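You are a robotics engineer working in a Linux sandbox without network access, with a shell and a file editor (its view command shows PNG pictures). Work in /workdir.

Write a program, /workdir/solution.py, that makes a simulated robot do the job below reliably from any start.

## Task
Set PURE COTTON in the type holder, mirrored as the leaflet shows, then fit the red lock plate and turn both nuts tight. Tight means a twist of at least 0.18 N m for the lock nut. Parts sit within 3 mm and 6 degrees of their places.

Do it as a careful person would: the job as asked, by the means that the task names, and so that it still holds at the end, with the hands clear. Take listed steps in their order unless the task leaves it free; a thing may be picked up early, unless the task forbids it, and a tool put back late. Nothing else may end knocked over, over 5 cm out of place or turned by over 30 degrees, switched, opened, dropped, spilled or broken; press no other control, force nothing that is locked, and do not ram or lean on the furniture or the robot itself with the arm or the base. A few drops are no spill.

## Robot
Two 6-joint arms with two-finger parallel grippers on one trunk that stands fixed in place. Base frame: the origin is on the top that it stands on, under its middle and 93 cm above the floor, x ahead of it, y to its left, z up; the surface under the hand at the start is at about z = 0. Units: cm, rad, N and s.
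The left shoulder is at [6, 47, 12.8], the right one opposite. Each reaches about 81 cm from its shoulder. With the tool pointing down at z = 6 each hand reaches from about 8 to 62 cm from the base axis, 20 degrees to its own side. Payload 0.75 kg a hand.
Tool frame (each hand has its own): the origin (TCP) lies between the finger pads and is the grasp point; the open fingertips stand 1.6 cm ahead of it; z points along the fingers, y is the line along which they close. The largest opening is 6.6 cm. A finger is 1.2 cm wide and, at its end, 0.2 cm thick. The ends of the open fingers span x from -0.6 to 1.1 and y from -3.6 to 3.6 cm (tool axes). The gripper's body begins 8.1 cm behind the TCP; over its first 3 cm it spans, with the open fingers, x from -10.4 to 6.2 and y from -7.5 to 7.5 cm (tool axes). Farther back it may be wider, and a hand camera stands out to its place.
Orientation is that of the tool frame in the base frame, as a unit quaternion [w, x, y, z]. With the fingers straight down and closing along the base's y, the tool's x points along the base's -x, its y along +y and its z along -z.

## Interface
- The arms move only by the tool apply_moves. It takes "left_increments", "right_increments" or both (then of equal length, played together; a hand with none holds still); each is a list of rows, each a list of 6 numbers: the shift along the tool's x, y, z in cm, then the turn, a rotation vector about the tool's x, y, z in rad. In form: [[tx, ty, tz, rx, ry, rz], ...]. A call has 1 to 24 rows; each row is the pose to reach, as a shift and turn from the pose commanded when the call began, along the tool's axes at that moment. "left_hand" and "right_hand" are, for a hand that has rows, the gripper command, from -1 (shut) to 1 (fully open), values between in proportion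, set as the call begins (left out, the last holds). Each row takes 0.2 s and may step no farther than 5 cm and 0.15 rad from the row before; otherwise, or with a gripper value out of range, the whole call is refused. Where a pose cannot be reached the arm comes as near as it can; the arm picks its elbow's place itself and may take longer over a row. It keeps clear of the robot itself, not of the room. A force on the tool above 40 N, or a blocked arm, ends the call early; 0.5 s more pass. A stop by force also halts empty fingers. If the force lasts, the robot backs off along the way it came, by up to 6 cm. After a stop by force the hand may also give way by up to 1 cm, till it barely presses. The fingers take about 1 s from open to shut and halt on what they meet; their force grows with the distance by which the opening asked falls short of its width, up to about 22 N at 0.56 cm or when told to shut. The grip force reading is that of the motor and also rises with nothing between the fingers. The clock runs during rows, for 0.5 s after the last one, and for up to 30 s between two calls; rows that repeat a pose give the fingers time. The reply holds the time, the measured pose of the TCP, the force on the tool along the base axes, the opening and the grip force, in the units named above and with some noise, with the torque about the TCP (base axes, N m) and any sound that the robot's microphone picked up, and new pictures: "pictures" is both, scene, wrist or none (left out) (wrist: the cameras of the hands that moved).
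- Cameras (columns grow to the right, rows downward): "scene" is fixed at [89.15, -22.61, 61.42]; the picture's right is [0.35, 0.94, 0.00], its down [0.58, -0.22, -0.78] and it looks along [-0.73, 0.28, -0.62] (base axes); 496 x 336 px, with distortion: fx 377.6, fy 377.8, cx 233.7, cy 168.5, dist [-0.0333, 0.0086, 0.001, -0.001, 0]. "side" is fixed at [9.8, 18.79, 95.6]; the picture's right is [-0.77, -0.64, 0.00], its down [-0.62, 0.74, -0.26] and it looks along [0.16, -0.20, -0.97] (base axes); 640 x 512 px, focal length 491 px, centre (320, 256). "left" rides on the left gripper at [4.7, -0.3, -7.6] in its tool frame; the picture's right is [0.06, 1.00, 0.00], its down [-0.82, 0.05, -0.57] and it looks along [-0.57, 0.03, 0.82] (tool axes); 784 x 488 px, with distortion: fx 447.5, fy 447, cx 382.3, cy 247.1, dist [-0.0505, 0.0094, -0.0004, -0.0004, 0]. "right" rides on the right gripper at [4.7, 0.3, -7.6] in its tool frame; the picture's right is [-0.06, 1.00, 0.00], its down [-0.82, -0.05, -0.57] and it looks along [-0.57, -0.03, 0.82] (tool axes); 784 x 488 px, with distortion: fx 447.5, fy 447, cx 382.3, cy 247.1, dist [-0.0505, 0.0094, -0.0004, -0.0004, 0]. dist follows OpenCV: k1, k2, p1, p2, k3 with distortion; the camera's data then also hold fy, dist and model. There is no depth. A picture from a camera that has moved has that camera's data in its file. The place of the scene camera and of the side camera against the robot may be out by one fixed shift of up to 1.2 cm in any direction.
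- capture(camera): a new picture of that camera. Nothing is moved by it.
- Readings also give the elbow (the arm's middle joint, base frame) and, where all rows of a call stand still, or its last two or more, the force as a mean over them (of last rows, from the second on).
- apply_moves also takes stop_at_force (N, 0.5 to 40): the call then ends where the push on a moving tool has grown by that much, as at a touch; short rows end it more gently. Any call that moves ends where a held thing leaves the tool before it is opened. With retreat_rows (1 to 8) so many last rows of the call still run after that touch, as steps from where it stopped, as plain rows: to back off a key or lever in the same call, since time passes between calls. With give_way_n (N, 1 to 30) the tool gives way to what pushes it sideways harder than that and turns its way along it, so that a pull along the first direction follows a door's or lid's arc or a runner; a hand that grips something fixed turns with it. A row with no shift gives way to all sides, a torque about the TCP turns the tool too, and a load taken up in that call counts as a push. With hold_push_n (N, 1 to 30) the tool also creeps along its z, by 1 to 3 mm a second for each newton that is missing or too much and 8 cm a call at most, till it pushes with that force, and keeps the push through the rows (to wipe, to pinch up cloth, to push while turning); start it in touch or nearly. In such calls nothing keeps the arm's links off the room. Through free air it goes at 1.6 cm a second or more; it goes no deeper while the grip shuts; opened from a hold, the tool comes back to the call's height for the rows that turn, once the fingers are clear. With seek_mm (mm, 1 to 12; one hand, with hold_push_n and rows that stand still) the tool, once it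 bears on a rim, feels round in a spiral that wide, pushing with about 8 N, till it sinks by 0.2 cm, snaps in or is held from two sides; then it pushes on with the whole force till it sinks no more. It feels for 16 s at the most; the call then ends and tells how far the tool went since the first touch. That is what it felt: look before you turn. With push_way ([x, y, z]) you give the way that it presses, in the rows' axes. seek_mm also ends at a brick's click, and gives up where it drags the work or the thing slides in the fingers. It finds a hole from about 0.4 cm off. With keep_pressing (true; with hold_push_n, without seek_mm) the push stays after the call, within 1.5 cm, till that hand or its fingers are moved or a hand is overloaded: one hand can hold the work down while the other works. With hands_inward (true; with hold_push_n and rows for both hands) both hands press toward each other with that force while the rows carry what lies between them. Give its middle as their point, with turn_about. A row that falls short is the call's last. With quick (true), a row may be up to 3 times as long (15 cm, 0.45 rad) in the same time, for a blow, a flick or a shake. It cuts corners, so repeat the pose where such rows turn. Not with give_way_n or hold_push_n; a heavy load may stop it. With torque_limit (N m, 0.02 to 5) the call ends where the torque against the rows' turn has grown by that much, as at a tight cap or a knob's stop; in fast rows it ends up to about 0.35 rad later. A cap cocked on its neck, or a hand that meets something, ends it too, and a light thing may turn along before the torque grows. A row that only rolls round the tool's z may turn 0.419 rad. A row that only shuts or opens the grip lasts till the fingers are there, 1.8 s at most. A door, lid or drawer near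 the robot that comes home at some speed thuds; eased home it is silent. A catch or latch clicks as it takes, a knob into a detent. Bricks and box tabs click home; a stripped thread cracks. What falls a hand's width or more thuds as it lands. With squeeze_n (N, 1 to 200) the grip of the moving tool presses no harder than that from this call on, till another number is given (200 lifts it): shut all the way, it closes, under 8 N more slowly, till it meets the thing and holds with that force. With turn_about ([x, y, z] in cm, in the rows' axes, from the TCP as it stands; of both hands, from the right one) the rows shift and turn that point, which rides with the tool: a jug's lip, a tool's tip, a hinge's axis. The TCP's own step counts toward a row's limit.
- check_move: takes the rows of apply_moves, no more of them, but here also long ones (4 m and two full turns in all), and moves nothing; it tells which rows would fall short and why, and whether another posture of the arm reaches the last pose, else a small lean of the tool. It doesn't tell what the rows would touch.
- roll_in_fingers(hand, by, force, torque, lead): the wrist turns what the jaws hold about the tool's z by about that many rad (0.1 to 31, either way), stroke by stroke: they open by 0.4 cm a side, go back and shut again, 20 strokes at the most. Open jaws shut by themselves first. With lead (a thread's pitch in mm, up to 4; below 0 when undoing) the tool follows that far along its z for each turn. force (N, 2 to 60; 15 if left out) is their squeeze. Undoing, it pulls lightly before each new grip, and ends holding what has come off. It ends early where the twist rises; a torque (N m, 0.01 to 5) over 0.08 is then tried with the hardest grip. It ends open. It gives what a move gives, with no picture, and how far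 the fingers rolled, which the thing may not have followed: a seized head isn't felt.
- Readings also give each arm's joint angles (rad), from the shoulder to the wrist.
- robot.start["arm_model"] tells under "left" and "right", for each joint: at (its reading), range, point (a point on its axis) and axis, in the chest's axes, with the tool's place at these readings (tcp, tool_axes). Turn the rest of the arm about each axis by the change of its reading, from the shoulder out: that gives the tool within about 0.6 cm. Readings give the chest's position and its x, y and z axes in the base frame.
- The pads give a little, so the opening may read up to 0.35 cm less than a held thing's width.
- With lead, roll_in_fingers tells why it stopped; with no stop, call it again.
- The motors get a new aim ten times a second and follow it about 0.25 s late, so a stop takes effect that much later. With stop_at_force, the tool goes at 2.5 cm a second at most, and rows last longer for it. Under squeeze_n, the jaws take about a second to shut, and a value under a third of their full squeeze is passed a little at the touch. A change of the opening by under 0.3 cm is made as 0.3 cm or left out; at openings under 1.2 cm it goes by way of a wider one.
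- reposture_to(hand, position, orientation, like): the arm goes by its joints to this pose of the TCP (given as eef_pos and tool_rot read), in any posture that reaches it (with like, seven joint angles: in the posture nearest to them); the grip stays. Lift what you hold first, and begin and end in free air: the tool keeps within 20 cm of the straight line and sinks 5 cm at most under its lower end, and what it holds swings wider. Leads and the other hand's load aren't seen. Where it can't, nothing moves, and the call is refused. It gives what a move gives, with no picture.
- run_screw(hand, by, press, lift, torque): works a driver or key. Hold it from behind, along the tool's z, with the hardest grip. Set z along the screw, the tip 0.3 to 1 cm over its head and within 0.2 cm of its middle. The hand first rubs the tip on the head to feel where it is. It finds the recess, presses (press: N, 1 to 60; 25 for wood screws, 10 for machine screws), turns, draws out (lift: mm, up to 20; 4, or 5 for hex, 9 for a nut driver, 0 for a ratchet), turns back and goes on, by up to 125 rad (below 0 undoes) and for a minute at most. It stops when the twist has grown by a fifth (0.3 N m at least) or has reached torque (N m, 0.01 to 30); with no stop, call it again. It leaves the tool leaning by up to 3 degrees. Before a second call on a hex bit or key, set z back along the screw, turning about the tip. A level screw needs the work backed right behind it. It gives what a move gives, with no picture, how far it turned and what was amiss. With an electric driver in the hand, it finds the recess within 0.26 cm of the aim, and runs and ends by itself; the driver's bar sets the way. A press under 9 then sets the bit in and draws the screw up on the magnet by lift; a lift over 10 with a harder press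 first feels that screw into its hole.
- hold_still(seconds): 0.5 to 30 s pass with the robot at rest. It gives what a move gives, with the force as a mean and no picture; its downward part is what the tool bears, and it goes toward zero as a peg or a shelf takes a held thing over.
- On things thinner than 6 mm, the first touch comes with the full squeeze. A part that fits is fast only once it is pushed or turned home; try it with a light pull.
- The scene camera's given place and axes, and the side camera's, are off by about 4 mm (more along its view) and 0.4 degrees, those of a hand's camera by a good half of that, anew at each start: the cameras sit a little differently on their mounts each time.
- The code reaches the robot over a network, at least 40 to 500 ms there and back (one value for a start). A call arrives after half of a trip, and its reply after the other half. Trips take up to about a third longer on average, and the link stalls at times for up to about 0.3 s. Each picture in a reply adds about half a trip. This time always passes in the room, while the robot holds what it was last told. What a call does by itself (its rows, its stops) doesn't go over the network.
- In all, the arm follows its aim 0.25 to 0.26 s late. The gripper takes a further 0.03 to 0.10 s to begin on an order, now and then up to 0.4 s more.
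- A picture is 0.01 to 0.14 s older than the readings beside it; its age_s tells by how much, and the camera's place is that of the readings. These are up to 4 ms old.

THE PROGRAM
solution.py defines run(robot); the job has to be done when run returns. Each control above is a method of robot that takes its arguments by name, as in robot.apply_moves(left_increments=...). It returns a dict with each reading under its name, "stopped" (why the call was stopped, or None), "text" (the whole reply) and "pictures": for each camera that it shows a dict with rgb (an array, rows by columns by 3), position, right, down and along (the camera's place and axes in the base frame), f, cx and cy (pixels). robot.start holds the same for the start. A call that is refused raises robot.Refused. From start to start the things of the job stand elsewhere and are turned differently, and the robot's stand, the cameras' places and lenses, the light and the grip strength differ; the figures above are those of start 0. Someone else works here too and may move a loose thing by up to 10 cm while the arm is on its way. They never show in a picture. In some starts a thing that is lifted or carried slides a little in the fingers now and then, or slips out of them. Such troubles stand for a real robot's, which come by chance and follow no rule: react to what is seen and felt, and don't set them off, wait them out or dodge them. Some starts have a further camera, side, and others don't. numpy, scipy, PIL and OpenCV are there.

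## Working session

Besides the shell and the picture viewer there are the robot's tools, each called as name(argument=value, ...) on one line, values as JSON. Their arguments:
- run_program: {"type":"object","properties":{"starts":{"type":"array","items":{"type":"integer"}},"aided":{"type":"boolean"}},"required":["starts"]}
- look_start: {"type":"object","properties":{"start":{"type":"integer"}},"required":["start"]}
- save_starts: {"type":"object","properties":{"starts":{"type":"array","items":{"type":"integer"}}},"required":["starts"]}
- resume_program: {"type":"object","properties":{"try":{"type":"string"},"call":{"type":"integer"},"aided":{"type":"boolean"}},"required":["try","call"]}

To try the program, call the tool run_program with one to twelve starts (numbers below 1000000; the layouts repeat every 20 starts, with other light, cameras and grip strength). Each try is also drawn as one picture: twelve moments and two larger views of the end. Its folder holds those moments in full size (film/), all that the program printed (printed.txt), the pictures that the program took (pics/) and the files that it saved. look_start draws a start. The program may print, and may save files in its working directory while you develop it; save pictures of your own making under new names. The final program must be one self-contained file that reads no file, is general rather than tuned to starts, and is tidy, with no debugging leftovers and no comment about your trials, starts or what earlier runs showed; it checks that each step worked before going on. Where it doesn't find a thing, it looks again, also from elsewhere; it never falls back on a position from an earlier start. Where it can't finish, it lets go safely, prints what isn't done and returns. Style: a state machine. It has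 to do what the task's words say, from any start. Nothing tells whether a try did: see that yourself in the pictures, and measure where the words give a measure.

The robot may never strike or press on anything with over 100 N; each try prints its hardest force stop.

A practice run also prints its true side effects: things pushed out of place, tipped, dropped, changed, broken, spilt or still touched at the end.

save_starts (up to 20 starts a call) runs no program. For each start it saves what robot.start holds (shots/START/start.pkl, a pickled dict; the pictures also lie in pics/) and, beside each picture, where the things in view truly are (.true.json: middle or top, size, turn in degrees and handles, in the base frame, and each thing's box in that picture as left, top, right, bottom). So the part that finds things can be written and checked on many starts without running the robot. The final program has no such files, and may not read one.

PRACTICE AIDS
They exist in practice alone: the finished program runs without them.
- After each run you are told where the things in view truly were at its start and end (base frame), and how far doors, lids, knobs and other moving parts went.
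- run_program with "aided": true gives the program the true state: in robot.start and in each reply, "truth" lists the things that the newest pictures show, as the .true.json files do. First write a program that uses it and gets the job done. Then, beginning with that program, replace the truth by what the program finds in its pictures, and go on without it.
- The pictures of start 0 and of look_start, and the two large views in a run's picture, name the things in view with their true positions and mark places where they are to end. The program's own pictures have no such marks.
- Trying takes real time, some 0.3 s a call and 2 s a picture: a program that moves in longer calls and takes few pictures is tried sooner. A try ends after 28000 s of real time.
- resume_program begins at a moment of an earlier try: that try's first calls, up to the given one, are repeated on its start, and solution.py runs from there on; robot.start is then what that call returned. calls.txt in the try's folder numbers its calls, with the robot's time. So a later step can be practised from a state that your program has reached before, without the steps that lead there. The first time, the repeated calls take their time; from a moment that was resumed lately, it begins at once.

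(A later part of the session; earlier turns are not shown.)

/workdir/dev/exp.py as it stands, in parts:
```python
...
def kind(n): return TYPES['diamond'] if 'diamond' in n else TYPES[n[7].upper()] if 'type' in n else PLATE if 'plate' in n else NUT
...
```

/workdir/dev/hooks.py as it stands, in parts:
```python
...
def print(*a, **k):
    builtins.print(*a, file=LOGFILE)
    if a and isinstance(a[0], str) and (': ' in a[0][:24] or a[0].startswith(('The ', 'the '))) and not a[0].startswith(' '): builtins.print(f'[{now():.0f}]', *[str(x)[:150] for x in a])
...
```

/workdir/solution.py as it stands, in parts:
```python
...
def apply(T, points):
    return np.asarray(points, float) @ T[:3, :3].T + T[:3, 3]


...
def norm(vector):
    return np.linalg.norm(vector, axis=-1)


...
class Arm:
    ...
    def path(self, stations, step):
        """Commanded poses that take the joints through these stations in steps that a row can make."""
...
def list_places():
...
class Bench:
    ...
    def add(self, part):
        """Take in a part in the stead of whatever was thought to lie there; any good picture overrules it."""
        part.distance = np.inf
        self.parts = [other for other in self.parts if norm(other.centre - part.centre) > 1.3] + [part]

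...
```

run_program(starts=[260,261,262,263,324,265,266,267,268,269,270,279])

```text
start 260: the program ran to its end; ended at 1143 s after 591 calls; force stops 0; side effects: none; picture: runs/051_start260/film.png
truly, at the start (base frame, cm): type holder middle [26.1, -6.6, 2.7], turned 83.0 degrees; diamond type middle [20.3, 20.9, 1.1], turned 166.0 degrees; letter e type middle [36.6, -12.0, 2.3], turned -56.0 degrees; letter r type middle [51.8, 9.3, 1.1], turned 84.0 degrees; letter u type middle [35.3, -7.8, 2.3], turned 149.0 degrees; letter p type middle [43.5, 14.7, 2.3], turned -13.0 degrees; diamond type middle [34.8, 2.5, 2.3], turned 118.0 degrees; letter n type middle [34.4, 7.8, 2.3], turned -156.0 degrees; letter o type middle [21.1, 13.5, 2.3], turned 174.0 degrees; letter t type middle [46.6, -23.5, 2.3], turned 113.0 degrees; letter t type middle [27.5, 14.6, 2.3], turned 131.0 degrees; letter o type middle [38.7, -25.2, 2.3], turned 28.0 degrees; letter c type middle [17.5, -0.8, 2.3], turned 150.0 degrees; lock plate middle [46.0, 1.1, 1.6], turned 17.0 degrees; lock nut middle [45.2, -8.9, 1.8], turned -105.0 degrees; lock nut middle [32.2, -23.1, 1.8], turned 40.0 degrees
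truly, at the end (base frame, cm): type holder middle [25.8, -7.2, 2.7], turned 84.0 degrees; diamond type middle [23.9, -4.7, 3.3], turned 83.0 degrees; letter e type middle [23.1, -11.9, 3.3], turned 84.0 degrees; letter r type middle [23.3, -10.2, 3.3], turned 84.0 degrees; letter u type middle [23.4, -8.4, 3.3], turned 84.0 degrees; letter p type middle [23.7, -6.6, 3.3], turned 84.0 degrees; diamond type middle [22.9, -13.7, 3.3], turned 84.0 degrees; letter n type middle [27.3, -14.3, 3.3], turned -96.0 degrees; letter o type middle [27.5, -12.4, 3.3], turned 84.0 degrees; letter t type middle [27.9, -8.8, 3.3], turned 84.0 degrees; letter t type middle [27.7, -10.5, 3.3], turned 84.0 degrees; letter o type middle [28.1, -7.0, 3.3], turned 84.0 degrees; letter c type middle [28.3, -5.0, 3.3], turned 84.0 degrees; lock plate middle [26.5, -1.1, 2.5], turned 84.0 degrees; lock nut middle [29.4, -0.3, 3.6], turned -93.0 degrees; lock nut middle [23.8, 0.3, 3.6], turned 82.0 degrees
The type is set, the plate is fitted and both nuts are tight.

start 261: the program ran to its end; ended at 1147 s after 586 calls; force stops 0; side effects: none; picture: runs/051_start261/film.png
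truly, at the start (base frame, cm): type holder middle [34.0, 0.6, 2.7], turned -90.0 degrees; diamond type middle [46.0, 18.9, 2.3], turned -52.0 degrees; letter e type middle [43.3, -9.3, 2.3], turned -107.0 degrees; letter r type middle [18.5, 4.8, 0.9], turned -109.0 degrees; letter u type middle [49.9, -18.8, 2.3], turned -112.0 degrees; letter p type middle [23.4, 1.7, 2.3], turned 53.0 degrees; diamond type middle [44.0, 13.6, 2.3], turned 40.0 degrees; letter n type middle [51.5, 9.1, 2.3], turned 13.0 degrees; letter o type middle [49.5, -8.1, 2.3], turned -76.0 degrees; letter t type middle [53.6, -2.9, 2.3], turned 85.0 degrees; letter t type middle [35.7, 14.5, 2.3], turned 171.0 degrees; letter o type middle [23.4, -16.4, 2.3], turned 175.0 degrees; letter c type middle [23.3, 13.4, 2.3], turned -159.0 degrees; lock plate middle [44.5, 1.7, 1.6], turned 90.0 degrees; lock nut middle [34.3, -20.7, 1.8], turned 2.0 degrees; lock nut middle [23.8, -6.4, 1.8], turned -126.0 degrees
truly, at the end (base frame, cm): type holder middle [33.9, 1.5, 2.7], turned -93.0 degrees; diamond type middle [36.0, -1.0, 3.3], turned 87.0 degrees; letter e type middle [36.4, 6.3, 3.3], turned -93.0 degrees; letter r type middle [36.3, 4.6, 3.3], turned -93.0 degrees; letter u type middle [36.2, 2.8, 3.3], turned -93.0 degrees; letter p type middle [36.1, 0.9, 3.3], turned -93.0 degrees; diamond type middle [36.4, 8.2, 3.3], turned 87.0 degrees; letter n type middle [32.0, 8.5, 3.3], turned 87.0 degrees; letter o type middle [31.9, 6.5, 3.3], turned -93.0 degrees; letter t type middle [31.7, 3.0, 3.3], turned -93.0 degrees; letter t type middle [31.8, 4.6, 3.3], turned -93.0 degrees; letter o type middle [31.6, 1.1, 3.3], turned 87.0 degrees; letter c type middle [31.5, -0.9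, 3.3], turned -93.0 degrees; lock plate middle [33.5, -4.7, 2.5], turned -93.0 degrees; lock nut middle [30.8, -5.6, 3.6], turned 21.0 degrees; lock nut middle [36.3, -5.9, 3.6], turned -177.0 degrees
The type is set, the plate is fitted and both nuts are tight.

start 262: the program ran to its end; ended at 1036 s after 547 calls; force stops 0; side effects: none; picture: runs/051_start262/film.png
truly, at the start (base frame, cm): type holder middle [21.8, 0.4, 2.7], turned 98.0 degrees; diamond type middle [38.2, -7.9, 2.3], turned -51.0 degrees; letter e type middle [31.1, -14.8, 2.3], turned 51.0 degrees; letter r type middle [41.2, -2.2, 2.3], turned 49.0 degrees; letter u type middle [24.7, -13.8, 2.3], turned -61.0 degrees; letter p type middle [49.2, -3.9, 2.3], turned 126.0 degrees; diamond type middle [48.5, -17.4, 2.3], turned -128.0 degrees; letter n type middle [45.5, 0.2, 2.3], turned 80.0 degrees; letter o type middle [46.9, 15.2, 2.3], turned 38.0 degrees; letter t type middle [52.1, -9.2, 2.3], turned 162.0 degrees; letter t type middle [34.1, -7.8, 2.3], turned -54.0 degrees; letter o type middle [22.0, -18.1, 2.3], turned 58.0 degrees; letter c type middle [30.7, 18.2, 2.3], turned -70.0 degrees; lock plate middle [36.1, 6.5, 1.6], turned -94.0 degrees; lock nut middle [39.8, 19.2, 1.8], turned 119.0 degrees; lock nut middle [49.4, 21.2, 1.8], turned 128.0 degrees
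truly, at the end (base frame, cm): type holder middle [21.6, 0.6, 2.7], turned 98.0 degrees; diamond type middle [20.4, -6.5, 3.3], turned -82.0 degrees; letter e type middle [20.1, -4.7, 3.3], turned 98.0 degrees; letter r type middle [19.9, -3.0, 3.3], turned 98.0 degrees; letter u type middle [19.6, -1.2, 3.3], turned 98.0 degrees; letter p type middle [19.4, 0.6, 3.3], turned 98.0 degrees; diamond type middle [19.1, 2.5, 3.3], turned -82.0 degrees; letter n type middle [24.8, -6.0, 3.3], turned 98.0 degrees; letter o type middle [24.6, -4.0, 3.3], turned 98.0 degrees; letter t type middle [24.1, -0.5, 3.3], turned 98.0 degrees; letter t type middle [24.3, -2.2, 3.3], turned 98.0 degrees; letter o type middle [23.8, 1.3, 3.3], turned 98.0 degrees; letter c type middle [23.5, 3.3, 3.3], turned 99.0 degrees; lock plate middle [20.8, 6.7, 2.5], turned 99.0 degrees; lock nut middle [23.4, 8.1, 3.6], turned 103.0 degrees; lock nut middle [17.8, 7.3, 3.6], turned 127.0 degrees
pick: the diamond slipped out of the right hand
The type is set, the plate is fitted and both nuts are tight.

start 263: the program ran to its end; ended at 1460 s after 794 calls; force stops 0; side effects: none; picture: runs/051_start263/film.png
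truly, at the start (base frame, cm): type holder middle [32.8, 5.9, 2.7], turned -176.0 degrees; diamond type middle [42.1, -8.1, 2.3], turned -175.0 degrees; letter e type middle [37.8, -2.1, 2.3], turned 109.0 degrees; letter r type middle [46.7, 1.0, 2.3], turned -140.0 degrees; letter u type middle [50.7, -15.7, 2.3], turned 120.0 degrees; letter p type middle [35.5, -13.7, 2.3], turned -105.0 degrees; diamond type middle [43.9, -18.7, 2.3], turned -26.0 degrees; letter n type middle [28.8, -22.3, 2.3], turned -68.0 degrees; letter o type middle [22.9, 17.5, 2.3], turned 115.0 degrees; letter t type middle [18.5, -20.8, 0.8], turned -177.0 degrees; letter t type middle [18.4, 24.3, 1.1], turned -111.0 degrees; letter o type middle [51.3, 4.1, 2.3], turned -103.0 degrees; letter c type middle [30.8, -10.8, 2.3], turned 162.0 degrees; lock plate middle [50.4, 11.6, 1.6], turned -99.0 degrees; lock nut middle [48.0, -9.7, 1.8], turned 46.0 degrees; lock nut middle [20.1, 6.6, 1.1], turned -137.0 degrees
truly, at the end (base frame, cm): type holder middle [32.6, 5.3, 2.7], turned -172.0 degrees; diamond type middle [30.6, 2.8, 3.3], turned -173.0 degrees; letter e type middle [37.9, 3.8, 3.3], turned -172.0 degrees; letter r type middle [36.2, 3.5, 3.3], turned -172.0 degrees; letter u type middle [34.3, 3.3, 3.3], turned -172.0 degrees; letter p type middle [32.5, 3.0, 3.3], turned -172.0 degrees; diamond type middle [39.7, 4.0, 3.3], turned 8.0 degrees; letter n type middle [39.2, 8.5, 3.3], turned 8.0 degrees; letter o type middle [31.8, 7.4, 3.3], turned -172.0 degrees; letter t type middle [33.7, 7.7, 3.3], turned -172.0 degrees; letter t type middle [35.4, 8.0, 3.3], turned -172.0 degrees; letter o type middle [37.2, 8.2, 3.3], turned -172.0 degrees; letter c type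 middle [29.9, 7.2, 3.3], turned -172.0 degrees; lock plate middle [26.5, 4.4, 2.5], turned -172.0 degrees; lock nut middle [25.8, 1.6, 3.6], turned 108.0 degrees; lock nut middle [25.1, 7.1, 3.6], turned 126.0 degrees
set_part: the N slipped out of the right hand
pick: the T slipped out of the left hand
run_nut_down: the fingers do not come round the nut
The type is set, the plate is fitted and both nuts are tight.

start 324: the program ran to its end; ended at 1062 s after 576 calls; force stops 0; side effects: none; picture: runs/051_start324/film.png
truly, at the start (base frame, cm): type holder middle [34.0, 0.6, 2.7], turned -90.0 degrees; diamond type middle [42.1, 13.5, 2.3], turned 96.0 degrees; letter e type middle [23.6, -25.5, 1.1], turned 0.0 degrees; letter r type middle [36.3, 17.5, 2.3], turned -102.0 degrees; letter u type middle [22.0, -14.4, 2.3], turned -19.0 degrees; letter p type middle [49.9, -16.6, 2.3], turned -38.0 degrees; diamond type middle [45.2, -13.2, 2.3], turned -139.0 degrees; letter n type middle [44.5, -18.7, 2.3], turned -13.0 degrees; letter o type middle [45.6, 21.5, 2.3], turned 110.0 degrees; letter t type middle [43.7, 4.4, 2.3], turned 45.0 degrees; letter t type middle [50.7, 15.8, 2.3], turned 161.0 degrees; letter o type middle [24.4, -8.2, 2.3], turned 164.0 degrees; letter c type middle [34.5, -12.8, 2.3], turned -118.0 degrees; lock plate middle [20.2, 22.2, 1.3], turned -6.0 degrees; lock nut middle [26.3, -4.2, 1.8], turned -96.0 degrees; lock nut middle [24.2, 7.0, 1.8], turned -100.0 degrees
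truly, at the end (base frame, cm): type holder middle [33.8, 0.7, 2.7], turned -92.0 degrees; diamond type middle [36.3, 7.5, 3.3], turned 88.0 degrees; letter e type middle [36.2, 5.6, 3.3], turned -92.0 degrees; letter r type middle [36.2, 3.9, 3.3], turned -92.0 degrees; letter u type middle [36.1, 2.0, 3.3], turned -92.0 degrees; letter p type middle [36.0, 0.2, 3.3], turned -92.0 degrees; diamond type middle [36.0, -1.7, 3.3], turned -92.0 degrees; letter n type middle [31.8, 7.7, 3.3], turned -92.0 degrees; letter o type middle [31.6, 0.3, 3.3], turned -92.0 degrees; letter t type middle [31.6, 3.9, 3.3], turned -92.0 degrees; letter t type middle [31.6, 2.2, 3.3], turned -92.0 degrees; letter o type middle [31.7, 5.7, 3.3], turned 88.0 degrees; letter c type middle [31.5, -1.6, 3.3], turned -92.0 degrees; lock plate middle [33.6, -5.4, 2.5], turned -92.0 degrees; lock nut middle [30.8, -6.4, 3.6], turned -105.0 degrees; lock nut middle [36.4, -6.6, 3.6], turned 173.0 degrees
The type is set, the plate is fitted and both nuts are tight.

start 265: the program ran to its end; ended at 1175 s after 574 calls; force stops 0; side effects: none; picture: runs/051_start265/film.png
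truly, at the start (base frame, cm): type holder middle [29.0, -4.4, 2.7], turned -90.0 degrees; diamond type middle [42.3, 17.7, 2.3], turned -155.0 degrees; letter e type middle [48.5, -11.3, 2.3], turned 129.0 degrees; letter r type middle [31.7, 9.6, 2.3], turned -21.0 degrees; letter u type middle [25.8, -21.8, 2.3], turned -22.0 degrees; letter p type middle [47.7, 10.0, 2.3], turned 25.0 degrees; diamond type middle [38.3, -13.4, 2.3], turned 162.0 degrees; letter n type middle [16.5, -24.9, 2.3], turned -161.0 degrees; letter o type middle [13.9, 5.6, 1.0], turned 149.0 degrees; letter t type middle [18.1, -15.6, 2.3], turned -175.0 degrees; letter t type middle [18.4, 0.0, 2.3], turned -38.0 degrees; letter o type middle [22.8, 13.7, 2.3], turned -78.0 degrees; letter c type middle [41.1, 11.4, 2.3], turned 107.0 degrees; lock plate middle [40.1, 1.4, 1.6], turned -95.0 degrees; lock nut middle [32.4, 14.1, 1.8], turned 43.0 degrees; lock nut middle [47.3, -2.7, 1.8], turned 178.0 degrees
truly, at the end (base frame, cm): type holder middle [28.5, -4.5, 2.7], turned -93.0 degrees; diamond type middle [30.6, -6.9, 3.3], turned -93.0 degrees; letter e type middle [31.0, 0.4, 3.3], turned -93.0 degrees; letter r type middle [30.9, -1.3, 3.3], turned -93.0 degrees; letter u type middle [30.8, -3.2, 3.3], turned -93.0 degrees; letter p type middle [30.7, -5.0, 3.3], turned -93.0 degrees; diamond type middle [31.1, 2.2, 3.3], turned 87.0 degrees; letter n type middle [26.6, 2.5, 3.3], turned -93.0 degrees; letter o type middle [26.2, -4.9, 3.3], turned 88.0 degrees; letter t type middle [26.3, -3.0, 3.3], turned -92.0 degrees; letter t type middle [26.4, -1.3, 3.3], turned -93.0 degrees; letter o type middle [26.5, 0.5, 3.3], turned -93.0 degrees; letter c type middle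 [26.1, -6.8, 3.3], turned -92.0 degrees; lock plate middle [28.1, -10.7, 2.5], turned -93.0 degrees; lock nut middle [30.9, -11.9, 3.6], turned 33.0 degrees; lock nut middle [25.3, -11.6, 3.6], turned 140.0 degrees
The type is set, the plate is fitted and both nuts are tight.

start 266: the program ran to its end; ended at 1235 s after 654 calls; force stops 0; side effects: none; picture: runs/051_start266/film.png
truly, at the start (base frame, cm): type holder middle [39.1, -6.1, 2.7], turned -96.0 degrees; diamond type middle [23.8, -0.7, 2.3], turned 30.0 degrees; letter e type middle [52.3, -16.7, 2.3], turned -24.0 degrees; letter r type middle [29.0, 19.2, 2.3], turned 39.0 degrees; letter u type middle [23.1, -21.8, 2.3], turned -14.0 degrees; letter p type middle [55.9, -5.8, 0.9], turned 72.0 degrees; diamond type middle [47.7, -11.4, 2.3], turned 97.0 degrees; letter n type middle [18.3, -17.0, 1.1], turned -70.0 degrees; letter o type middle [42.3, 9.9, 2.3], turned -62.0 degrees; letter t type middle [30.6, -10.9, 2.3], turned -31.0 degrees; letter t type middle [33.4, 14.3, 2.3], turned 66.0 degrees; letter o type middle [49.1, -6.2, 2.3], turned 123.0 degrees; letter c type middle [26.1, 5.8, 2.3], turned 113.0 degrees; lock plate middle [50.9, 10.3, 1.6], turned 177.0 degrees; lock nut middle [43.9, 20.6, 1.8], turned 98.0 degrees; lock nut middle [48.6, 19.3, 1.8], turned -154.0 degrees
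truly, at the end (base frame, cm): type holder middle [38.8, -6.0, 2.7], turned -98.0 degrees; diamond type middle [42.0, 0.5, 3.3], turned 82.0 degrees; letter e type middle [41.7, -1.4, 3.3], turned -98.0 degrees; letter r type middle [41.5, -3.1, 3.3], turned -98.0 degrees; letter u type middle [41.3, -4.9, 3.3], turned -98.0 degrees; letter p type middle [41.0, -6.7, 3.3], turned -98.0 degrees; diamond type middle [40.8, -8.6, 3.3], turned 82.0 degrees; letter n type middle [37.5, 1.1, 3.3], turned 82.0 degrees; letter o type middle [36.5, -6.2, 3.3], turned -98.0 degrees; letter t type middle [37.0, -2.7, 3.3], turned -98.0 degrees; letter t type middle [36.8, -4.3, 3.3], turned -98.0 degrees; letter o type middle [37.2, -0.8, 3.3], turned 82.0 degrees; letter c type middle [36.3, -8.1, 3.3], turned -98.0 degrees; lock plate middle [38.0, -12.1, 2.5], turned -97.0 degrees; lock nut middle [35.1, -12.8, 3.6], turned -11.0 degrees; lock nut middle [40.6, -13.5, 3.6], turned 78.0 degrees
pick: the part was not gripped
The type is set, the plate is fitted and both nuts are tight.

start 267: the program ran to its end; ended at 1370 s after 702 calls; force stops 0; side effects: none; picture: runs/051_start267/film.png
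truly, at the start (base frame, cm): type holder middle [29.0, -4.4, 2.7], turned -90.0 degrees; diamond type middle [18.1, 0.7, 2.3], turned 166.0 degrees; letter e type middle [30.3, -30.0, 0.8], turned -83.0 degrees; letter r type middle [13.6, 17.1, 0.9], turned 83.0 degrees; letter u type middle [41.0, -19.4, 2.3], turned 55.0 degrees; letter p type middle [19.9, 16.3, 2.3], turned 117.0 degrees; diamond type middle [35.0, -16.7, 2.3], turned 113.0 degrees; letter n type middle [20.6, -15.7, 2.3], turned -108.0 degrees; letter o type middle [40.2, -13.9, 2.3], turned 57.0 degrees; letter t type middle [39.9, -27.3, 2.3], turned 23.0 degrees; letter t type middle [47.9, 12.3, 2.3], turned 34.0 degrees; letter o type middle [18.8, 11.2, 2.3], turned 68.0 degrees; letter c type middle [39.3, 15.1, 2.3], turned -36.0 degrees; lock plate middle [27.8, 12.2, 1.6], turned -175.0 degrees; lock nut middle [37.6, -7.8, 1.8], turned -172.0 degrees; lock nut middle [47.2, -3.4, 1.8], turned -30.0 degrees
truly, at the end (base frame, cm): type holder middle [28.7, -4.7, 2.7], turned -92.0 degrees; diamond type middle [31.1, 2.1, 3.3], turned -92.0 degrees; letter e type middle [31.1, 0.3, 3.3], turned -92.0 degrees; letter r type middle [31.0, -1.4, 3.3], turned -92.0 degrees; letter u type middle [31.0, -3.3, 3.3], turned -92.0 degrees; letter p type middle [30.9, -5.1, 3.3], turned -92.0 degrees; diamond type middle [30.9, -7.0, 3.3], turned 88.0 degrees; letter n type middle [26.6, 2.4, 3.3], turned -92.0 degrees; letter o type middle [26.4, -5.0, 3.3], turned 88.0 degrees; letter t type middle [26.5, -3.2, 3.3], turned -92.0 degrees; letter t type middle [26.5, -1.5, 3.3], turned -92.0 degrees; letter o type middle [26.6, 0.4, 3.3], turned 88.0 degrees; letter c type middle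 [26.3, -7.0, 3.3], turned -91.0 degrees; lock plate middle [28.5, -10.8, 2.5], turned -92.0 degrees; lock nut middle [31.3, -11.9, 3.6], turned 179.0 degrees; lock nut middle [25.7, -11.8, 3.6], turned 47.0 degrees
The type is set, the plate is fitted and both nuts are tight.

start 268: the program ran to its end; ended at 1398 s after 672 calls; force stops 0; side effects: none; picture: runs/051_start268/film.png
truly, at the start (base frame, cm): type holder middle [29.0, -4.4, 2.7], turned -90.0 degrees; diamond type middle [36.9, -14.7, 2.3], turned -7.0 degrees; letter e type middle [48.2, -12.2, 2.3], turned 42.0 degrees; letter r type middle [18.3, -1.3, 2.3], turned -72.0 degrees; letter u type middle [13.2, -11.8, 1.1], turned 77.0 degrees; letter p type middle [47.1, -6.4, 2.3], turned 63.0 degrees; diamond type middle [13.3, -23.6, 1.1], turned -119.0 degrees; letter n type middle [21.9, -21.6, 2.3], turned 129.0 degrees; letter o type middle [24.7, 11.2, 2.3], turned 47.0 degrees; letter t type middle [43.1, -20.3, 2.3], turned 56.0 degrees; letter t type middle [40.5, 17.1, 2.3], turned -101.0 degrees; letter o type middle [28.8, -30.1, 1.1], turned 148.0 degrees; letter c type middle [13.4, -4.8, 0.9], turned -176.0 degrees; lock plate middle [43.0, 2.1, 1.6], turned -54.0 degrees; lock nut middle [20.3, -11.8, 1.8], turned 159.0 degrees; lock nut middle [30.7, -23.3, 1.8], turned 95.0 degrees
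truly, at the end (base frame, cm): type holder middle [28.8, -4.5, 2.7], turned -91.0 degrees; diamond type middle [31.3, 2.3, 3.3], turned -91.0 degrees; letter e type middle [31.2, 0.4, 3.3], turned -91.0 degrees; letter r type middle [31.2, -1.3, 3.3], turned -91.0 degrees; letter u type middle [31.2, -3.2, 3.3], turned -91.0 degrees; letter p type middle [31.1, -5.0, 3.3], turned -91.0 degrees; diamond type middle [31.1, -6.9, 3.3], turned 89.0 degrees; letter n type middle [26.8, 2.5, 3.3], turned 89.0 degrees; letter o type middle [26.7, 0.5, 3.3], turned 89.0 degrees; letter t type middle [26.7, -1.4, 3.3], turned -91.0 degrees; letter t type middle [26.6, -3.1, 3.3], turned -91.0 degrees; letter o type middle [26.6, -4.9, 3.3], turned -91.0 degrees; letter c type middle [26.6, -6.9, 3.3], turned -92.0 degrees; lock plate middle [28.7, -10.6, 2.5], turned -91.0 degrees; lock nut middle [25.9, -11.7, 3.6], turned 149.0 degrees; lock nut middle [31.5, -11.8, 3.6], turned 112.0 degrees
pick: the part was not gripped
thread_on: the lock nut does not go on
The type is set, the plate is fitted and both nuts are tight.

start 269: the program ran to its end; ended at 1322 s after 636 calls; force stops 0; side effects: none; picture: runs/051_start269/film.png
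truly, at the start (base frame, cm): type holder middle [34.0, 0.6, 2.7], turned -90.0 degrees; diamond type middle [37.0, 19.2, 2.3], turned 178.0 degrees; letter e type middle [26.5, 1.7, 2.3], turned 134.0 degrees; letter r type middle [55.6, 12.1, 0.9], turned -103.0 degrees; letter u type middle [28.1, -15.7, 2.3], turned 75.0 degrees; letter p type middle [18.8, -9.3, 1.1], turned -90.0 degrees; diamond type middle [47.0, -21.3, 2.3], turned 7.0 degrees; letter n type middle [23.8, -6.0, 2.3], turned 65.0 degrees; letter o type middle [22.3, 1.1, 2.3], turned 172.0 degrees; letter t type middle [38.8, -21.8, 2.3], turned 72.0 degrees; letter t type middle [53.6, -0.3, 2.3], turned 15.0 degrees; letter o type middle [33.7, -21.8, 2.3], turned 10.0 degrees; letter c type middle [22.7, 20.4, 2.3], turned 116.0 degrees; lock plate middle [45.9, 3.0, 1.6], turned -107.0 degrees; lock nut middle [31.7, 14.3, 1.8], turned 8.0 degrees; lock nut middle [35.4, -16.1, 1.8], turned -97.0 degrees
truly, at the end (base frame, cm): type holder middle [33.7, 0.5, 2.7], turned -92.0 degrees; diamond type middle [35.9, -1.8, 3.3], turned 89.0 degrees; letter e type middle [36.1, 5.5, 3.3], turned -92.0 degrees; letter r type middle [36.0, 3.8, 3.3], turned -92.0 degrees; letter u type middle [36.0, 1.9, 3.3], turned -92.0 degrees; letter p type middle [35.9, 0.1, 3.3], turned -91.0 degrees; diamond type middle [36.2, 7.3, 3.3], turned 88.0 degrees; letter n type middle [31.6, 7.5, 3.3], turned 88.0 degrees; letter o type middle [31.6, 5.6, 3.3], turned -92.0 degrees; letter t type middle [31.5, 3.7, 3.3], turned -92.0 degrees; letter t type middle [31.5, 2.0, 3.3], turned -92.0 degrees; letter o type middle [31.4, 0.2, 3.3], turned 88.0 degrees; letter c type middle [31.3, -1.8,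 3.3], turned -92.0 degrees; lock plate middle [33.4, -5.6, 2.5], turned -91.0 degrees; lock nut middle [30.7, -6.6, 3.6], turned 16.0 degrees; lock nut middle [36.3, -6.7, 3.6], turned -75.0 degrees
The type is set, the plate is fitted and both nuts are tight.

start 270: the program ran to its end; ended at 985 s after 530 calls; force stops 0; side effects: none; picture: runs/051_start270/film.png
truly, at the start (base frame, cm): type holder middle [29.0, -4.4, 2.7], turned -90.0 degrees; diamond type middle [17.1, 7.4, 2.3], turned -93.0 degrees; letter e type middle [28.8, -17.6, 2.3], turned 25.0 degrees; letter r type middle [41.5, 9.6, 2.3], turned 143.0 degrees; letter u type middle [39.5, -19.7, 2.3], turned -151.0 degrees; letter p type middle [28.1, 12.8, 2.3], turned -45.0 degrees; diamond type middle [21.5, -2.8, 2.3], turned -68.0 degrees; letter n type middle [45.5, -24.5, 2.3], turned 121.0 degrees; letter o type middle [46.8, 11.2, 2.3], turned -179.0 degrees; letter t type middle [44.6, -9.6, 2.3], turned 114.0 degrees; letter t type middle [18.5, 14.2, 2.3], turned -102.0 degrees; letter o type middle [38.1, -5.4, 2.3], turned 2.0 degrees; letter c type middle [33.5, 12.0, 2.3], turned 122.0 degrees; lock plate middle [45.7, -1.8, 1.6], turned 18.0 degrees; lock nut middle [21.5, -25.7, 1.8], turned 33.0 degrees; lock nut middle [47.5, -13.9, 1.8], turned -153.0 degrees
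truly, at the end (base frame, cm): type holder middle [28.9, -3.8, 2.7], turned -92.0 degrees; diamond type middle [31.4, 3.0, 3.3], turned -92.0 degrees; letter e type middle [31.3, 1.1, 3.3], turned -92.0 degrees; letter r type middle [31.3, -0.6, 3.3], turned -92.0 degrees; letter u type middle [31.2, -2.5, 3.3], turned -92.0 degrees; letter p type middle [31.1, -4.3, 3.3], turned -92.0 degrees; diamond type middle [31.1, -6.2, 3.3], turned -92.0 degrees; letter n type middle [26.9, 3.2, 3.3], turned 88.0 degrees; letter o type middle [26.7, -4.2, 3.3], turned 88.0 degrees; letter t type middle [26.8, -0.7, 3.3], turned -92.0 degrees; letter t type middle [26.7, -2.3, 3.3], turned -92.0 degrees; letter o type middle [26.8, 1.2, 3.3], turned 88.0 degrees; letter c type middle [26.6, -6.2, 3.3], turned -91.0 degrees; lock plate middle [28.7, -10.0, 2.5], turned -91.0 degrees; lock nut middle [25.9, -10.9, 3.6], turned -12.0 degrees; lock nut middle [31.5, -11.1, 3.6], turned 165.0 degrees
The type is set, the plate is fitted and both nuts are tight.

start 279: the program ran to its end; ended at 1148 s after 611 calls; force stops 0; side effects: none; picture: runs/051_start279/film.png
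truly, at the start (base frame, cm): type holder middle [29.0, -4.4, 2.7], turned -90.0 degrees; diamond type middle [47.8, 3.0, 2.3], turned 31.0 degrees; letter e type middle [42.2, -21.5, 2.3], turned -94.0 degrees; letter r type middle [24.2, -19.8, 2.3], turned 17.0 degrees; letter u type middle [19.6, -9.3, 2.3], turned -67.0 degrees; letter p type middle [20.3, 8.2, 2.3], turned 3.0 degrees; diamond type middle [47.8, -19.3, 2.3], turned -26.0 degrees; letter n type middle [45.3, -2.0, 2.3], turned -44.0 degrees; letter o type middle [13.3, 3.8, 1.1], turned 109.0 degrees; letter t type middle [36.3, -22.7, 2.3], turned 89.0 degrees; letter t type middle [16.5, 15.3, 2.3], turned 76.0 degrees; letter o type middle [19.5, -15.6, 2.3], turned 123.0 degrees; letter c type middle [19.5, 3.3, 2.3], turned 51.0 degrees; lock plate middle [43.0, 14.9, 1.6], turned -98.0 degrees; lock nut middle [44.5, -6.0, 1.8], turned -179.0 degrees; lock nut middle [41.1, -0.7, 1.8], turned -166.0 degrees
truly, at the end (base frame, cm): type holder middle [28.7, -4.5, 2.7], turned -92.0 degrees; diamond type middle [30.9, -6.9, 3.3], turned 88.0 degrees; letter e type middle [31.1, 0.4, 3.3], turned -92.0 degrees; letter r type middle [31.1, -1.3, 3.3], turned -92.0 degrees; letter u type middle [31.0, -3.1, 3.3], turned -92.0 degrees; letter p type middle [30.9, -5.0, 3.3], turned -92.0 degrees; diamond type middle [31.2, 2.3, 3.3], turned 88.0 degrees; letter n type middle [26.6, 2.5, 3.3], turned -92.0 degrees; letter o type middle [26.5, -4.9, 3.3], turned 88.0 degrees; letter t type middle [26.5, -3.0, 3.3], turned -92.0 degrees; letter t type middle [26.5, -1.3, 3.3], turned -92.0 degrees; letter o type middle [26.6, 0.5, 3.3], turned 88.0 degrees; letter c type middle [26.4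, -6.9, 3.3], turned -91.0 degrees; lock plate middle [28.6, -10.6, 2.5], turned -92.0 degrees; lock nut middle [25.7, -11.6, 3.6], turned 103.0 degrees; lock nut middle [31.3, -11.8, 3.6], turned 94.0 degrees
pick: the R slipped out of the right hand
The type is set, the plate is fitted and both nuts are tight.
```

```bash
cd /workdir && cmp solution.py backups/final_d.py && echo same; ls runs/051_start260; ls runs | tail -13; sed -n 1205,1260p solution.py
```

```text
same
calls.txt
film
film.png
pics
printed.txt
solution.py
050_start131
051_start260
051_start261
051_start262
051_start263
051_start265
051_start266
051_start267
051_start268
051_start269
051_start270
051_start279
051_start324

    def call(self, name, **arguments):
        self.reading = getattr(self.robot, name)(**arguments)
        return self.reading


# ---------------------------------------------------------------- what lies where

class Place:
    """Where a part belongs, in the holder's frame, and the places that have to be filled before it.

    The `heights` over its `spot` are where the part begins to be guided, where it is surely in, and where it
    is let go. `play` is how it may sit there, `tolerance` how far off it may be seen to be (shift and turn).
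    """

    def __init__(self, kind, spot, after, heights, play, tolerance):
        self.kind, self.spot, self.after = kind, spot, list(after)
        self.entry, self.inside, self.depth = heights
        self.play, self.tolerance = np.array(play), np.array(tolerance)
        self.filled = self.tight = False


def offset_from(holder, spot, T):
    """The shift and turn of a pose from a spot on the holder, in the holder's axes."""
    seen = inv(holder) @ T
    return np.r_[seen[:3, 3] - spot[:3, 3], rotvec(seen[:3, :3] @ spot[:3, :3].T)]


def list_places():
    types = []
    for names, side in ROWS:
        x, row = WALL_X, []
        for kind in map(TYPES.get, names):
            row.append(Place(kind, shift(x + kind.size[0] / 2, side * ROW_Y, FLOOR), row, (RAIL - FLOOR, 0.65, 0.05),
                             (0.06, 0.04, 0.02, 0.003, 0.003, 0.025), (0.3, 0.2, 0.3, 0.1, 0.1, 0.1)))
            x += kind.size[0]
        types += row
    plate = Place(PLATE, shift(STUD_X - PLATE_HOLE_X, 0, FLOOR), types, (STUD_TOP - FLOOR, 1.35, 0.95),
                  (0.04, 0.04, 0.02, 0.003, 0.003, 0.01), (0.3, 0.3, 0.25, 0.06, 0.08, 0.08))
    top = FLOOR + PLATE.size[2]
    nuts = [Place(NUT, shift(STUD_X, side * STUD_Y, top), [plate], (STUD_TOP - top, 0.95, 0.7),
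                  (0.04, 0.04, 0.3, 0.01, 0.01, 0), (0.3, 0.3, 1., 0.15, 0.15, 7)) for side in (1, -1)]
    return types + [plate] + nuts


class Terrain:
    """Heights of everything on the table, for keeping the hand clear of it.

    `strip` is the width of the free table between the mat and the leaflet.
    """
    CELL, LOW, COUNT = 0.25, np.array([-20., -70.]), np.array([440, 560])

    def __init__(self, mat, solids, strip=3.6):
        spots = np.stack(np.meshgrid(*(low + self.CELL * np.arange(count) for low, count in zip(self.LOW, self.COUNT)), [0.]), -1)[:, :, 0]
        far, right = np.moveaxis(apply(inv(mat), spots)[..., :2] * (1, -1) - MAT_SIZE / 2, -1, 0)
        paper = apply(inv(mat @ flat_pose(7.4, 24.6, 0, 11 * DEG)), spots)[..., :2].min(-1)
```

View /workdir/runs/051_start263/film.png

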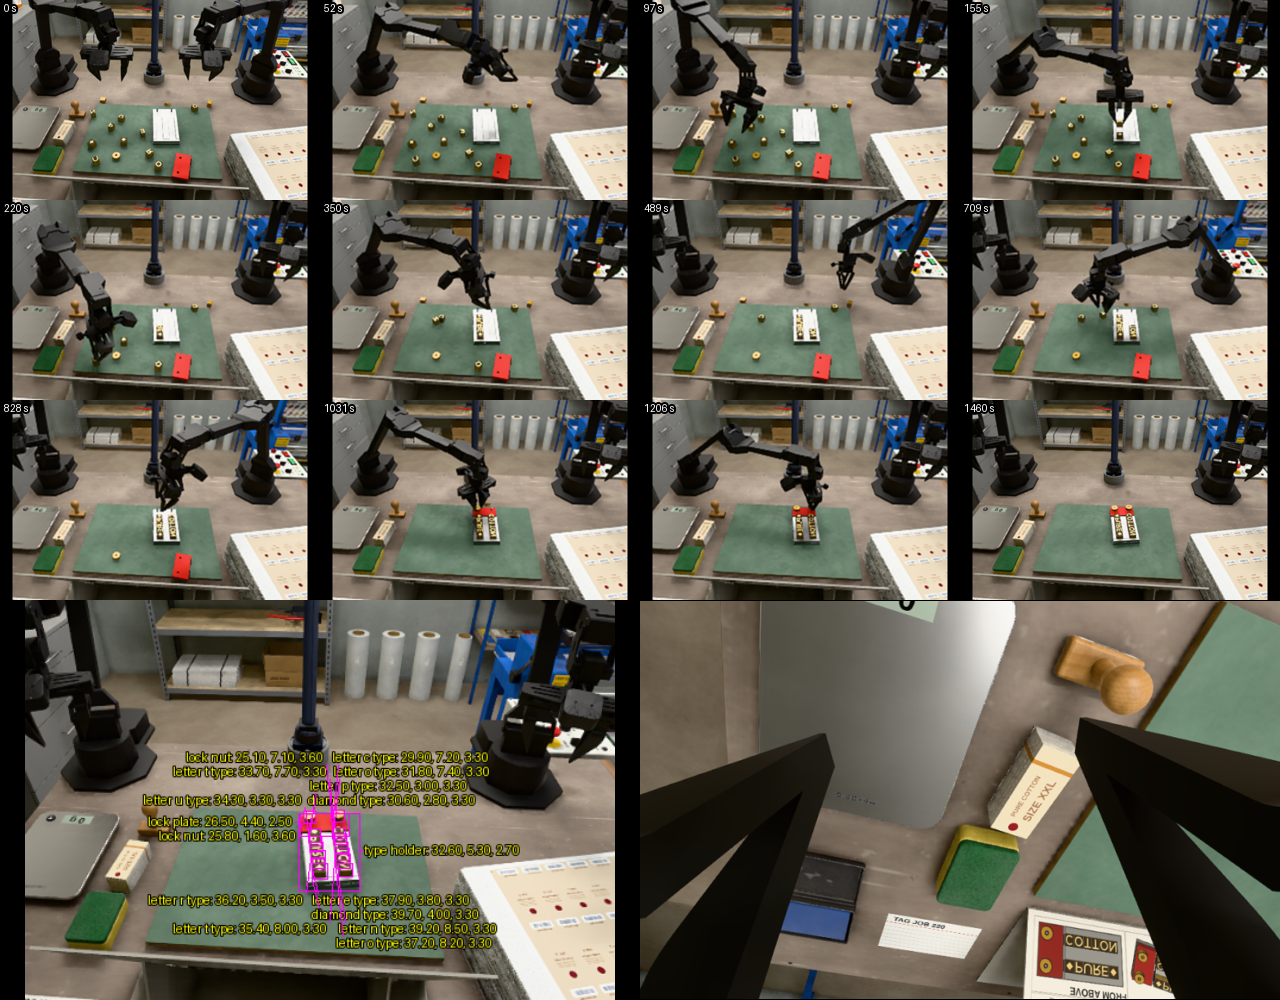

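```bash
cd /workdir && cat > dev/judge051.py <<'EOF'
import numpy as np, sys
sys.path.insert(0,'/workdir')
import solution as S
# holder; D E R U P D ; N O T T O C ; plate; nut; nut   (x, y, yaw) as reported at the end
ends = {
260:"25.8,-7.2,84;23.9,-4.7,83;23.1,-11.9,84;23.3,-10.2,84;23.4,-8.4,84;23.7,-6.6,84;22.9,-13.7,84;27.3,-14.3,-96;27.5,-12.4,84;27.9,-8.8,84;27.7,-10.5,84;28.1,-7.0,84;28.3,-5.0,84;26.5,-1.1,84;29.4,-0.3,0;23.8,0.3,0",
261:"33.9,1.5,-93;36.0,-1.0,87;36.4,6.3,-93;36.3,4.6,-93;36.2,2.8,-93;36.1,0.9,-93;36.4,8.2,87;32.0,8.5,87;31.9,6.5,-93;31.7,3.0,-93;31.8,4.6,-93;31.6,1.1,87;31.5,-0.9,-93;33.5,-4.7,-93;30.8,-5.6,0;36.3,-5.9,0",
262:"21.6,0.6,98;20.4,-6.5,-82;20.1,-4.7,98;19.9,-3.0,98;19.6,-1.2,98;19.4,0.6,98;19.1,2.5,-82;24.8,-6.0,98;24.6,-4.0,98;24.1,-0.5,98;24.3,-2.2,98;23.8,1.3,98;23.5,3.3,99;20.8,6.7,99;23.4,8.1,0;17.8,7.3,0",
263:"32.6,5.3,-172;30.6,2.8,-173;37.9,3.8,-172;36.2,3.5,-172;34.3,3.3,-172;32.5,3.0,-172;39.7,4.0,8;39.2,8.5,8;31.8,7.4,-172;33.7,7.7,-172;35.4,8.0,-172;37.2,8.2,-172;29.9,7.2,-172;26.5,4.4,-172;25.8,1.6,0;25.1,7.1,0",
324:"33.8,0.7,-92;36.3,7.5,88;36.2,5.6,-92;36.2,3.9,-92;36.1,2.0,-92;36.0,0.2,-92;36.0,-1.7,-92;31.8,7.7,-92;31.6,0.3,-92;31.6,3.9,-92;31.6,2.2,-92;31.7,5.7,88;31.5,-1.6,-92;33.6,-5.4,-92;30.8,-6.4,0;36.4,-6.6,0",
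265:"28.5,-4.5,-93;30.6,-6.9,-93;31.0,0.4,-93;30.9,-1.3,-93;30.8,-3.2,-93;30.7,-5.0,-93;31.1,2.2,87;26.6,2.5,-93;26.2,-4.9,88;26.3,-3.0,-92;26.4,-1.3,-93;26.5,0.5,-93;26.1,-6.8,-92;28.1,-10.7,-93;30.9,-11.9,0;25.3,-11.6,0",
266:"38.8,-6.0,-98;42.0,0.5,82;41.7,-1.4,-98;41.5,-3.1,-98;41.3,-4.9,-98;41.0,-6.7,-98;40.8,-8.6,82;37.5,1.1,82;36.5,-6.2,-98;37.0,-2.7,-98;36.8,-4.3,-98;37.2,-0.8,82;36.3,-8.1,-98;38.0,-12.1,-97;35.1,-12.8,0;40.6,-13.5,0",
267:"28.7,-4.7,-92;31.1,2.1,-92;31.1,0.3,-92;31.0,-1.4,-92;31.0,-3.3,-92;30.9,-5.1,-92;30.9,-7.0,88;26.6,2.4,-92;26.4,-5.0,88;26.5,-3.2,-92;26.5,-1.5,-92;26.6,0.4,88;26.3,-7.0,-91;28.5,-10.8,-92;31.3,-11.9,0;25.7,-11.8,0",
268:"28.8,-4.5,-91;31.3,2.3,-91;31.2,0.4,-91;31.2,-1.3,-91;31.2,-3.2,-91;31.1,-5.0,-91;31.1,-6.9,89;26.8,2.5,89;26.7,0.5,89;26.7,-1.4,-91;26.6,-3.1,-91;26.6,-4.9,-91;26.6,-6.9,-92;28.7,-10.6,-91;25.9,-11.7,0;31.5,-11.8,0",
269:"33.7,0.5,-92;35.9,-1.8,89;36.1,5.5,-92;36.0,3.8,-92;36.0,1.9,-92;35.9,0.1,-91;36.2,7.3,88;31.6,7.5,88;31.6,5.6,-92;31.5,3.7,-92;31.5,2.0,-92;31.4,0.2,88;31.3,-1.8,-92;33.4,-5.6,-91;30.7,-6.6,0;36.3,-6.7,0",
270:"28.9,-3.8,-92;31.4,3.0,-92;31.3,1.1,-92;31.3,-0.6,-92;31.2,-2.5,-92;31.1,-4.3,-92;31.1,-6.2,-92;26.9,3.2,88;26.7,-4.2,88;26.8,-0.7,-92;26.7,-2.3,-92;26.8,1.2,88;26.6,-6.2,-91;28.7,-10.0,-91;25.9,-10.9,0;31.5,-11.1,0",
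279:"28.7,-4.5,-92;30.9,-6.9,88;31.1,0.4,-92;31.1,-1.3,-92;31.0,-3.1,-92;30.9,-5.0,-92;31.2,2.3,88;26.6,2.5,-92;26.5,-4.9,88;26.5,-3.0,-92;26.5,-1.3,-92;26.6,0.5,88;26.4,-6.9,-91;28.6,-10.6,-92;25.7,-11.6,0;31.3,-11.8,0"}
names = "diamond E R U P diamond N O T T O C".split()+["lock plate","lock nut","lock nut"]
places = S.list_places()
print([(p.kind.name, np.round(S.apply(p.spot,p.kind.middle)[:2],2).tolist()) for p in places])
for s,t in ends.items():
    a=np.array([[float(v) for v in r.split(',')] for r in t.split(';')]); h=a[0]; c,sn=np.cos(np.radians(h[2])),np.sin(np.radians(h[2]))
    loc=(a[1:,:2]-h[:2])@np.array([[c,-sn],[sn,c]]); worst=0; wy=0; used=set()
    for n,p,yaw in zip(names,loc,a[1:,2]):
        d,i=min((np.linalg.norm(S.apply(q.spot,q.kind.middle)[:2]-p),i) for i,q in enumerate(places) if q.kind.name==n)
        used.add(i); worst=max(worst,d)
        if n!='lock nut':
            per=180 if n in('diamond','N','O') else 360
            wy=max(wy,abs((yaw-h[2]+per/2)%per-per/2))
    print(s,'places',len(used),'worst mm %.1f'%(10*worst),'worst deg',wy)
EOF
python3 dev/judge051.py; grep -n -i "torque\|twist" solution.py | head -20; head -5 runs/051_start260/calls.txt; tail -8 runs/051_start260/calls.txt
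```

```text
[('diamond', [-6.95, 2.26]), ('E', [-5.1, 2.26]), ('R', [-3.4, 2.26]), ('U', [-1.5, 2.26]), ('P', [0.35, 2.26]), ('diamond', [2.25, 2.26]), ('N', [-7.05, -2.26]), ('O', [-5.07, -2.26]), ('T', [-3.2, -2.26]), ('T', [-1.52, -2.26]), ('O', [0.36, -2.26]), ('C', [2.31, -2.26]), ('lock plate', [6.26, 0.0]), ('lock nut', [7.16, 2.81]), ('lock nut', [7.16, -2.81])]
260 places 15 worst mm 1.9 worst deg 1.0
261 places 15 worst mm 2.2 worst deg 0
262 places 15 worst mm 1.3 worst deg 1.0
263 places 15 worst mm 1.6 worst deg 1.0
324 places 15 worst mm 1.6 worst deg 0
265 places 15 worst mm 1.9 worst deg 1.0
266 places 15 worst mm 2.0 worst deg 1.0
267 places 15 worst mm 1.6 worst deg 1.0
268 places 15 worst mm 2.0 worst deg 1.0
269 places 15 worst mm 1.8 worst deg 1.0
270 places 15 worst mm 1.9 worst deg 1.0
279 places 15 worst mm 2.0 worst deg 1.0
56:def twist_to_pose(twist):
57:    return pose(rot(twist[3:]), twist[:3])
60:def pose_to_twist(T):
269:CAMERA_MOUNT = {'left': twist_to_pose([4.7, -0.3, -7.6, -0.4902, -0.4608, 1.4595]),
270:                'right': twist_to_pose([4.7, 0.3, -7.6, -0.4685, -0.4977, 1.5744])}
455:    moved = np.r_[pose_to_twist(inv(view.pose) @ camera), np.zeros(6 * len(bodies))]
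487:            camera = camera @ twist_to_pose(step[:6])
489:                body.pose = body.pose @ twist_to_pose(step[6 * k + 6:6 * k + 12])
978:            miss = pose_to_twist(inv(predicted) @ measured) + J @ (self.mean - before)
1041:    def twist(self):
1042:        """The torque that resists the tool's rolling forward."""
1043:        return -np.dot(self.read('wrist_torque'), self.command[:3, 2])
1047:        return CAMERA_MOUNT[self.side] @ twist_to_pose(mean[self.first + 6:self.first + 12])
1097:            options[f'{self.side}_increments'] = [pose_to_twist(inv(self.command) @ T).tolist() for T in batch]
1682:            change = pose_to_twist(inv(view.pose) @ camera)
2028:        change = pose_to_twist(inv(hover) @ part.pose @ plan.grip.tool @ APPROACH)
2247:        stopped = arm.roll(self.stroke[1] - self.stroke[0], 0.27, torque_limit=0.08)
2248:        seated = stopped or arm.twist > self.TIGHT
2255:        """Short strokes till the nut withstands the twist. How well the pads hold changes from grip to grip."""
2256:        arm, twists = self.arm, []
1 3.4 s apply_moves
2 7.7 s apply_moves
3 7.8 s capture
4 10.3 s apply_moves
5 10.4 s capture
584 1126.8 s apply_moves
585 1128.4 s apply_moves
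586 1130.7 s apply_moves
587 1133.2 s apply_moves
588 1133.3 s capture
589 1136.2 s apply_moves
590 1136.3 s capture
591 1142.7 s apply_moves
```

```bash
cd /workdir && sed -n 2190,2309p solution.py; grep -n -i "open(\|pickle\|truth\|start [0-9]\|debug\|TODO\|imwrite\|earlier run\|trial" solution.py
```

```text
                in_sight = view.sees(view.project(apply(holder @ place.spot, place.kind.hull))).mean() > 0.8
                if place.filled and in_sight and (place.spot[0, 3] < 0) == (x < 0):
                    self.verify(view, holder, place, share)
        self.checked = True
        return self.choose

    # Turning a nut

    def reach_nut(self):
        """Bring the open fingers down beside the nut, with the wrist wound back."""
        foot = (self.bench.holder @ self.nut.spot)[:3, 3] + Z * 0.5
        cost, tools, arm = min(((*self.over_nut(arm, foot), arm) for arm in self.arms), key=lambda o: o[0] + 0.01 * (o[2] is not self.arm))
        if tools is None:
            raise Trouble('the nut is out of reach')
        self.use(arm)
        self.stroke = arm.hand_of * arm.joints_for(tools[[0, -1]])[:, 5]
        self.travel(tools[0] @ shift(0, 0, -3.5), self.NUT_OPENING)
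        self.centre_on_nut(1.9, 0.3)
        return self.start_thread

    def centre_on_nut(self, height, within):
        """Bring the tips of the open fingers round the nut, so high over the plate."""
        view = self.arm.look()
        seat = self.see_holder(view) @ self.nut.spot
        body = max((fitted(view, NUT, seat @ shift(0, 0, z), (0.3, 0.3, 0.15, 0.02, 0.02, 0), (9, 5, 3, 2)) for z in (0, 0.3, 0.6)),
                   key=lambda body: body.score)
        if body.score < 0.45 or norm((body.pose - seat)[:2, 3]) > 0.6:
            self.checked = False
            if not self.may(('miss', self.nut), 1):
                self.bench.unfill(self.nut, Part(NUT, body.pose, sure=False))
            raise Trouble('the nut is not on its stud')
        target = pose(self.arm.tool[:3, :3], (*body.pose[:2, 3], seat[2, 3] + height)) @ shift(0, 0, -TIP[2])
        within = np.array([within, within, 0.22])
        if (abs(self.steer(target, within, 5)) > within + 0.3).any():
            raise Trouble('the fingers do not come round the nut')

    def grip_nut(self, roll):
        """Wind the open hand to a roll, centre it on the nut and shut."""
        arm = self.arm
        arm.roll(roll - arm.rolled, 0.4)
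        self.centre_on_nut(0.6, 0.1)
        arm.grip(0, rows=4)
        if not 2.05 < arm.gap < 2.65:
            raise Trouble('the nut was not gripped')

    def start_thread(self):
        """The first stroke bears down a little, or the arm's wandering could lift the nut off its stud."""
        return self.run_nut_down(press=1.1)

    def run_nut_down(self, press=0.):
        """One long stroke, which ends early where the nut meets the plate."""
        arm = self.arm
        if not self.may(('stroke', self.nut), 30):
            return None
        self.grip_nut(self.stroke[0])
        if press:
            arm.aim_higher(-press)
        stopped = arm.roll(self.stroke[1] - self.stroke[0], 0.27, torque_limit=0.08)
        seated = stopped or arm.twist > self.TIGHT
        if press and not stopped:
            arm.aim_higher(press)
        arm.grip(self.NUT_OPENING)
        return self.tighten_nut if seated else self.run_nut_down

    def tighten_nut(self):
        """Short strokes till the nut withstands the twist. How well the pads hold changes from grip to grip."""
        arm, twists = self.arm, []
        roll = np.clip(arm.rolled - 0.4, self.stroke[0], self.stroke[1] - 0.9)
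        while len(twists) < 6 and max(twists, default=0) < self.TIGHT + 0.06:
            self.grip_nut(roll + 0.15 * (len(twists) % 3))
            arm.roll(0.41, 0.41)
            twists.append(arm.twist)
            arm.grip(self.NUT_OPENING)
            if len(twists) > 1 and max(twists) < 0.13:
                return self.run_nut_down
        self.nut.tight, self.checked = max(twists) > self.TIGHT, False
        if not self.nut.tight and self.may(('tighten', self.nut), 3):
            return self.tighten_nut
        arm.lift(Z * 5)
        return self.choose if self.nut.tight else None

    # Hitches and the end

    def recover(self):
        """Get the hand free. A part that has left the fingers is looked for again."""
        arm = self.arm
        lost = arm.load
        arm.load = None
        arm.grip(None)
        if lost and arm.gap > arm.EMPTY_GAP:
            arm.load = lost
        else:
            arm.grip(min(max(arm.gap, 2.2) + 1.5, arm.FULL_GAP))
        if self.bench.terrain().headroom(arm.tool, arm.gap, arm.load) < 3 and self.may(('lift', self.tries['step']), 2):
            arm.lift(Z * 4.5)
        return self.begin_survey if lost and not arm.load else self.choose

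    def finish(self):
        """Put down what is still held, take the hands away and tell what is not done."""
        for step in (self.put_down, lambda: self.park(self.arm)):
            try:
                step()
            except self.hitches as trouble:
                print(f'finish: {trouble}')
        undone = [f'the {p.kind.name} is not ' + ('tight' if p.filled else 'in its place')
                  for p in self.bench.places if not p.filled or p.kind is NUT and not p.tight]
        print('Not done: ' + '; '.join(undone) + '.' if undone else 'The type is set, the plate is fitted and both nuts are tight.')

    def put_down(self):
        arm = self.arm
        if arm.load:
            self.plan = plan_put(self.bench, self.arms, [self.plan.grip], anyhow=True)
            if self.plan:
                self.put_aside()
        elif self.bench.terrain().headroom(arm.tool, arm.gap) < 2:
            self.let_go(max(arm.gap, self.NUT_OPENING), Z * 5)


def run(robot):
    Job(robot).run()
```

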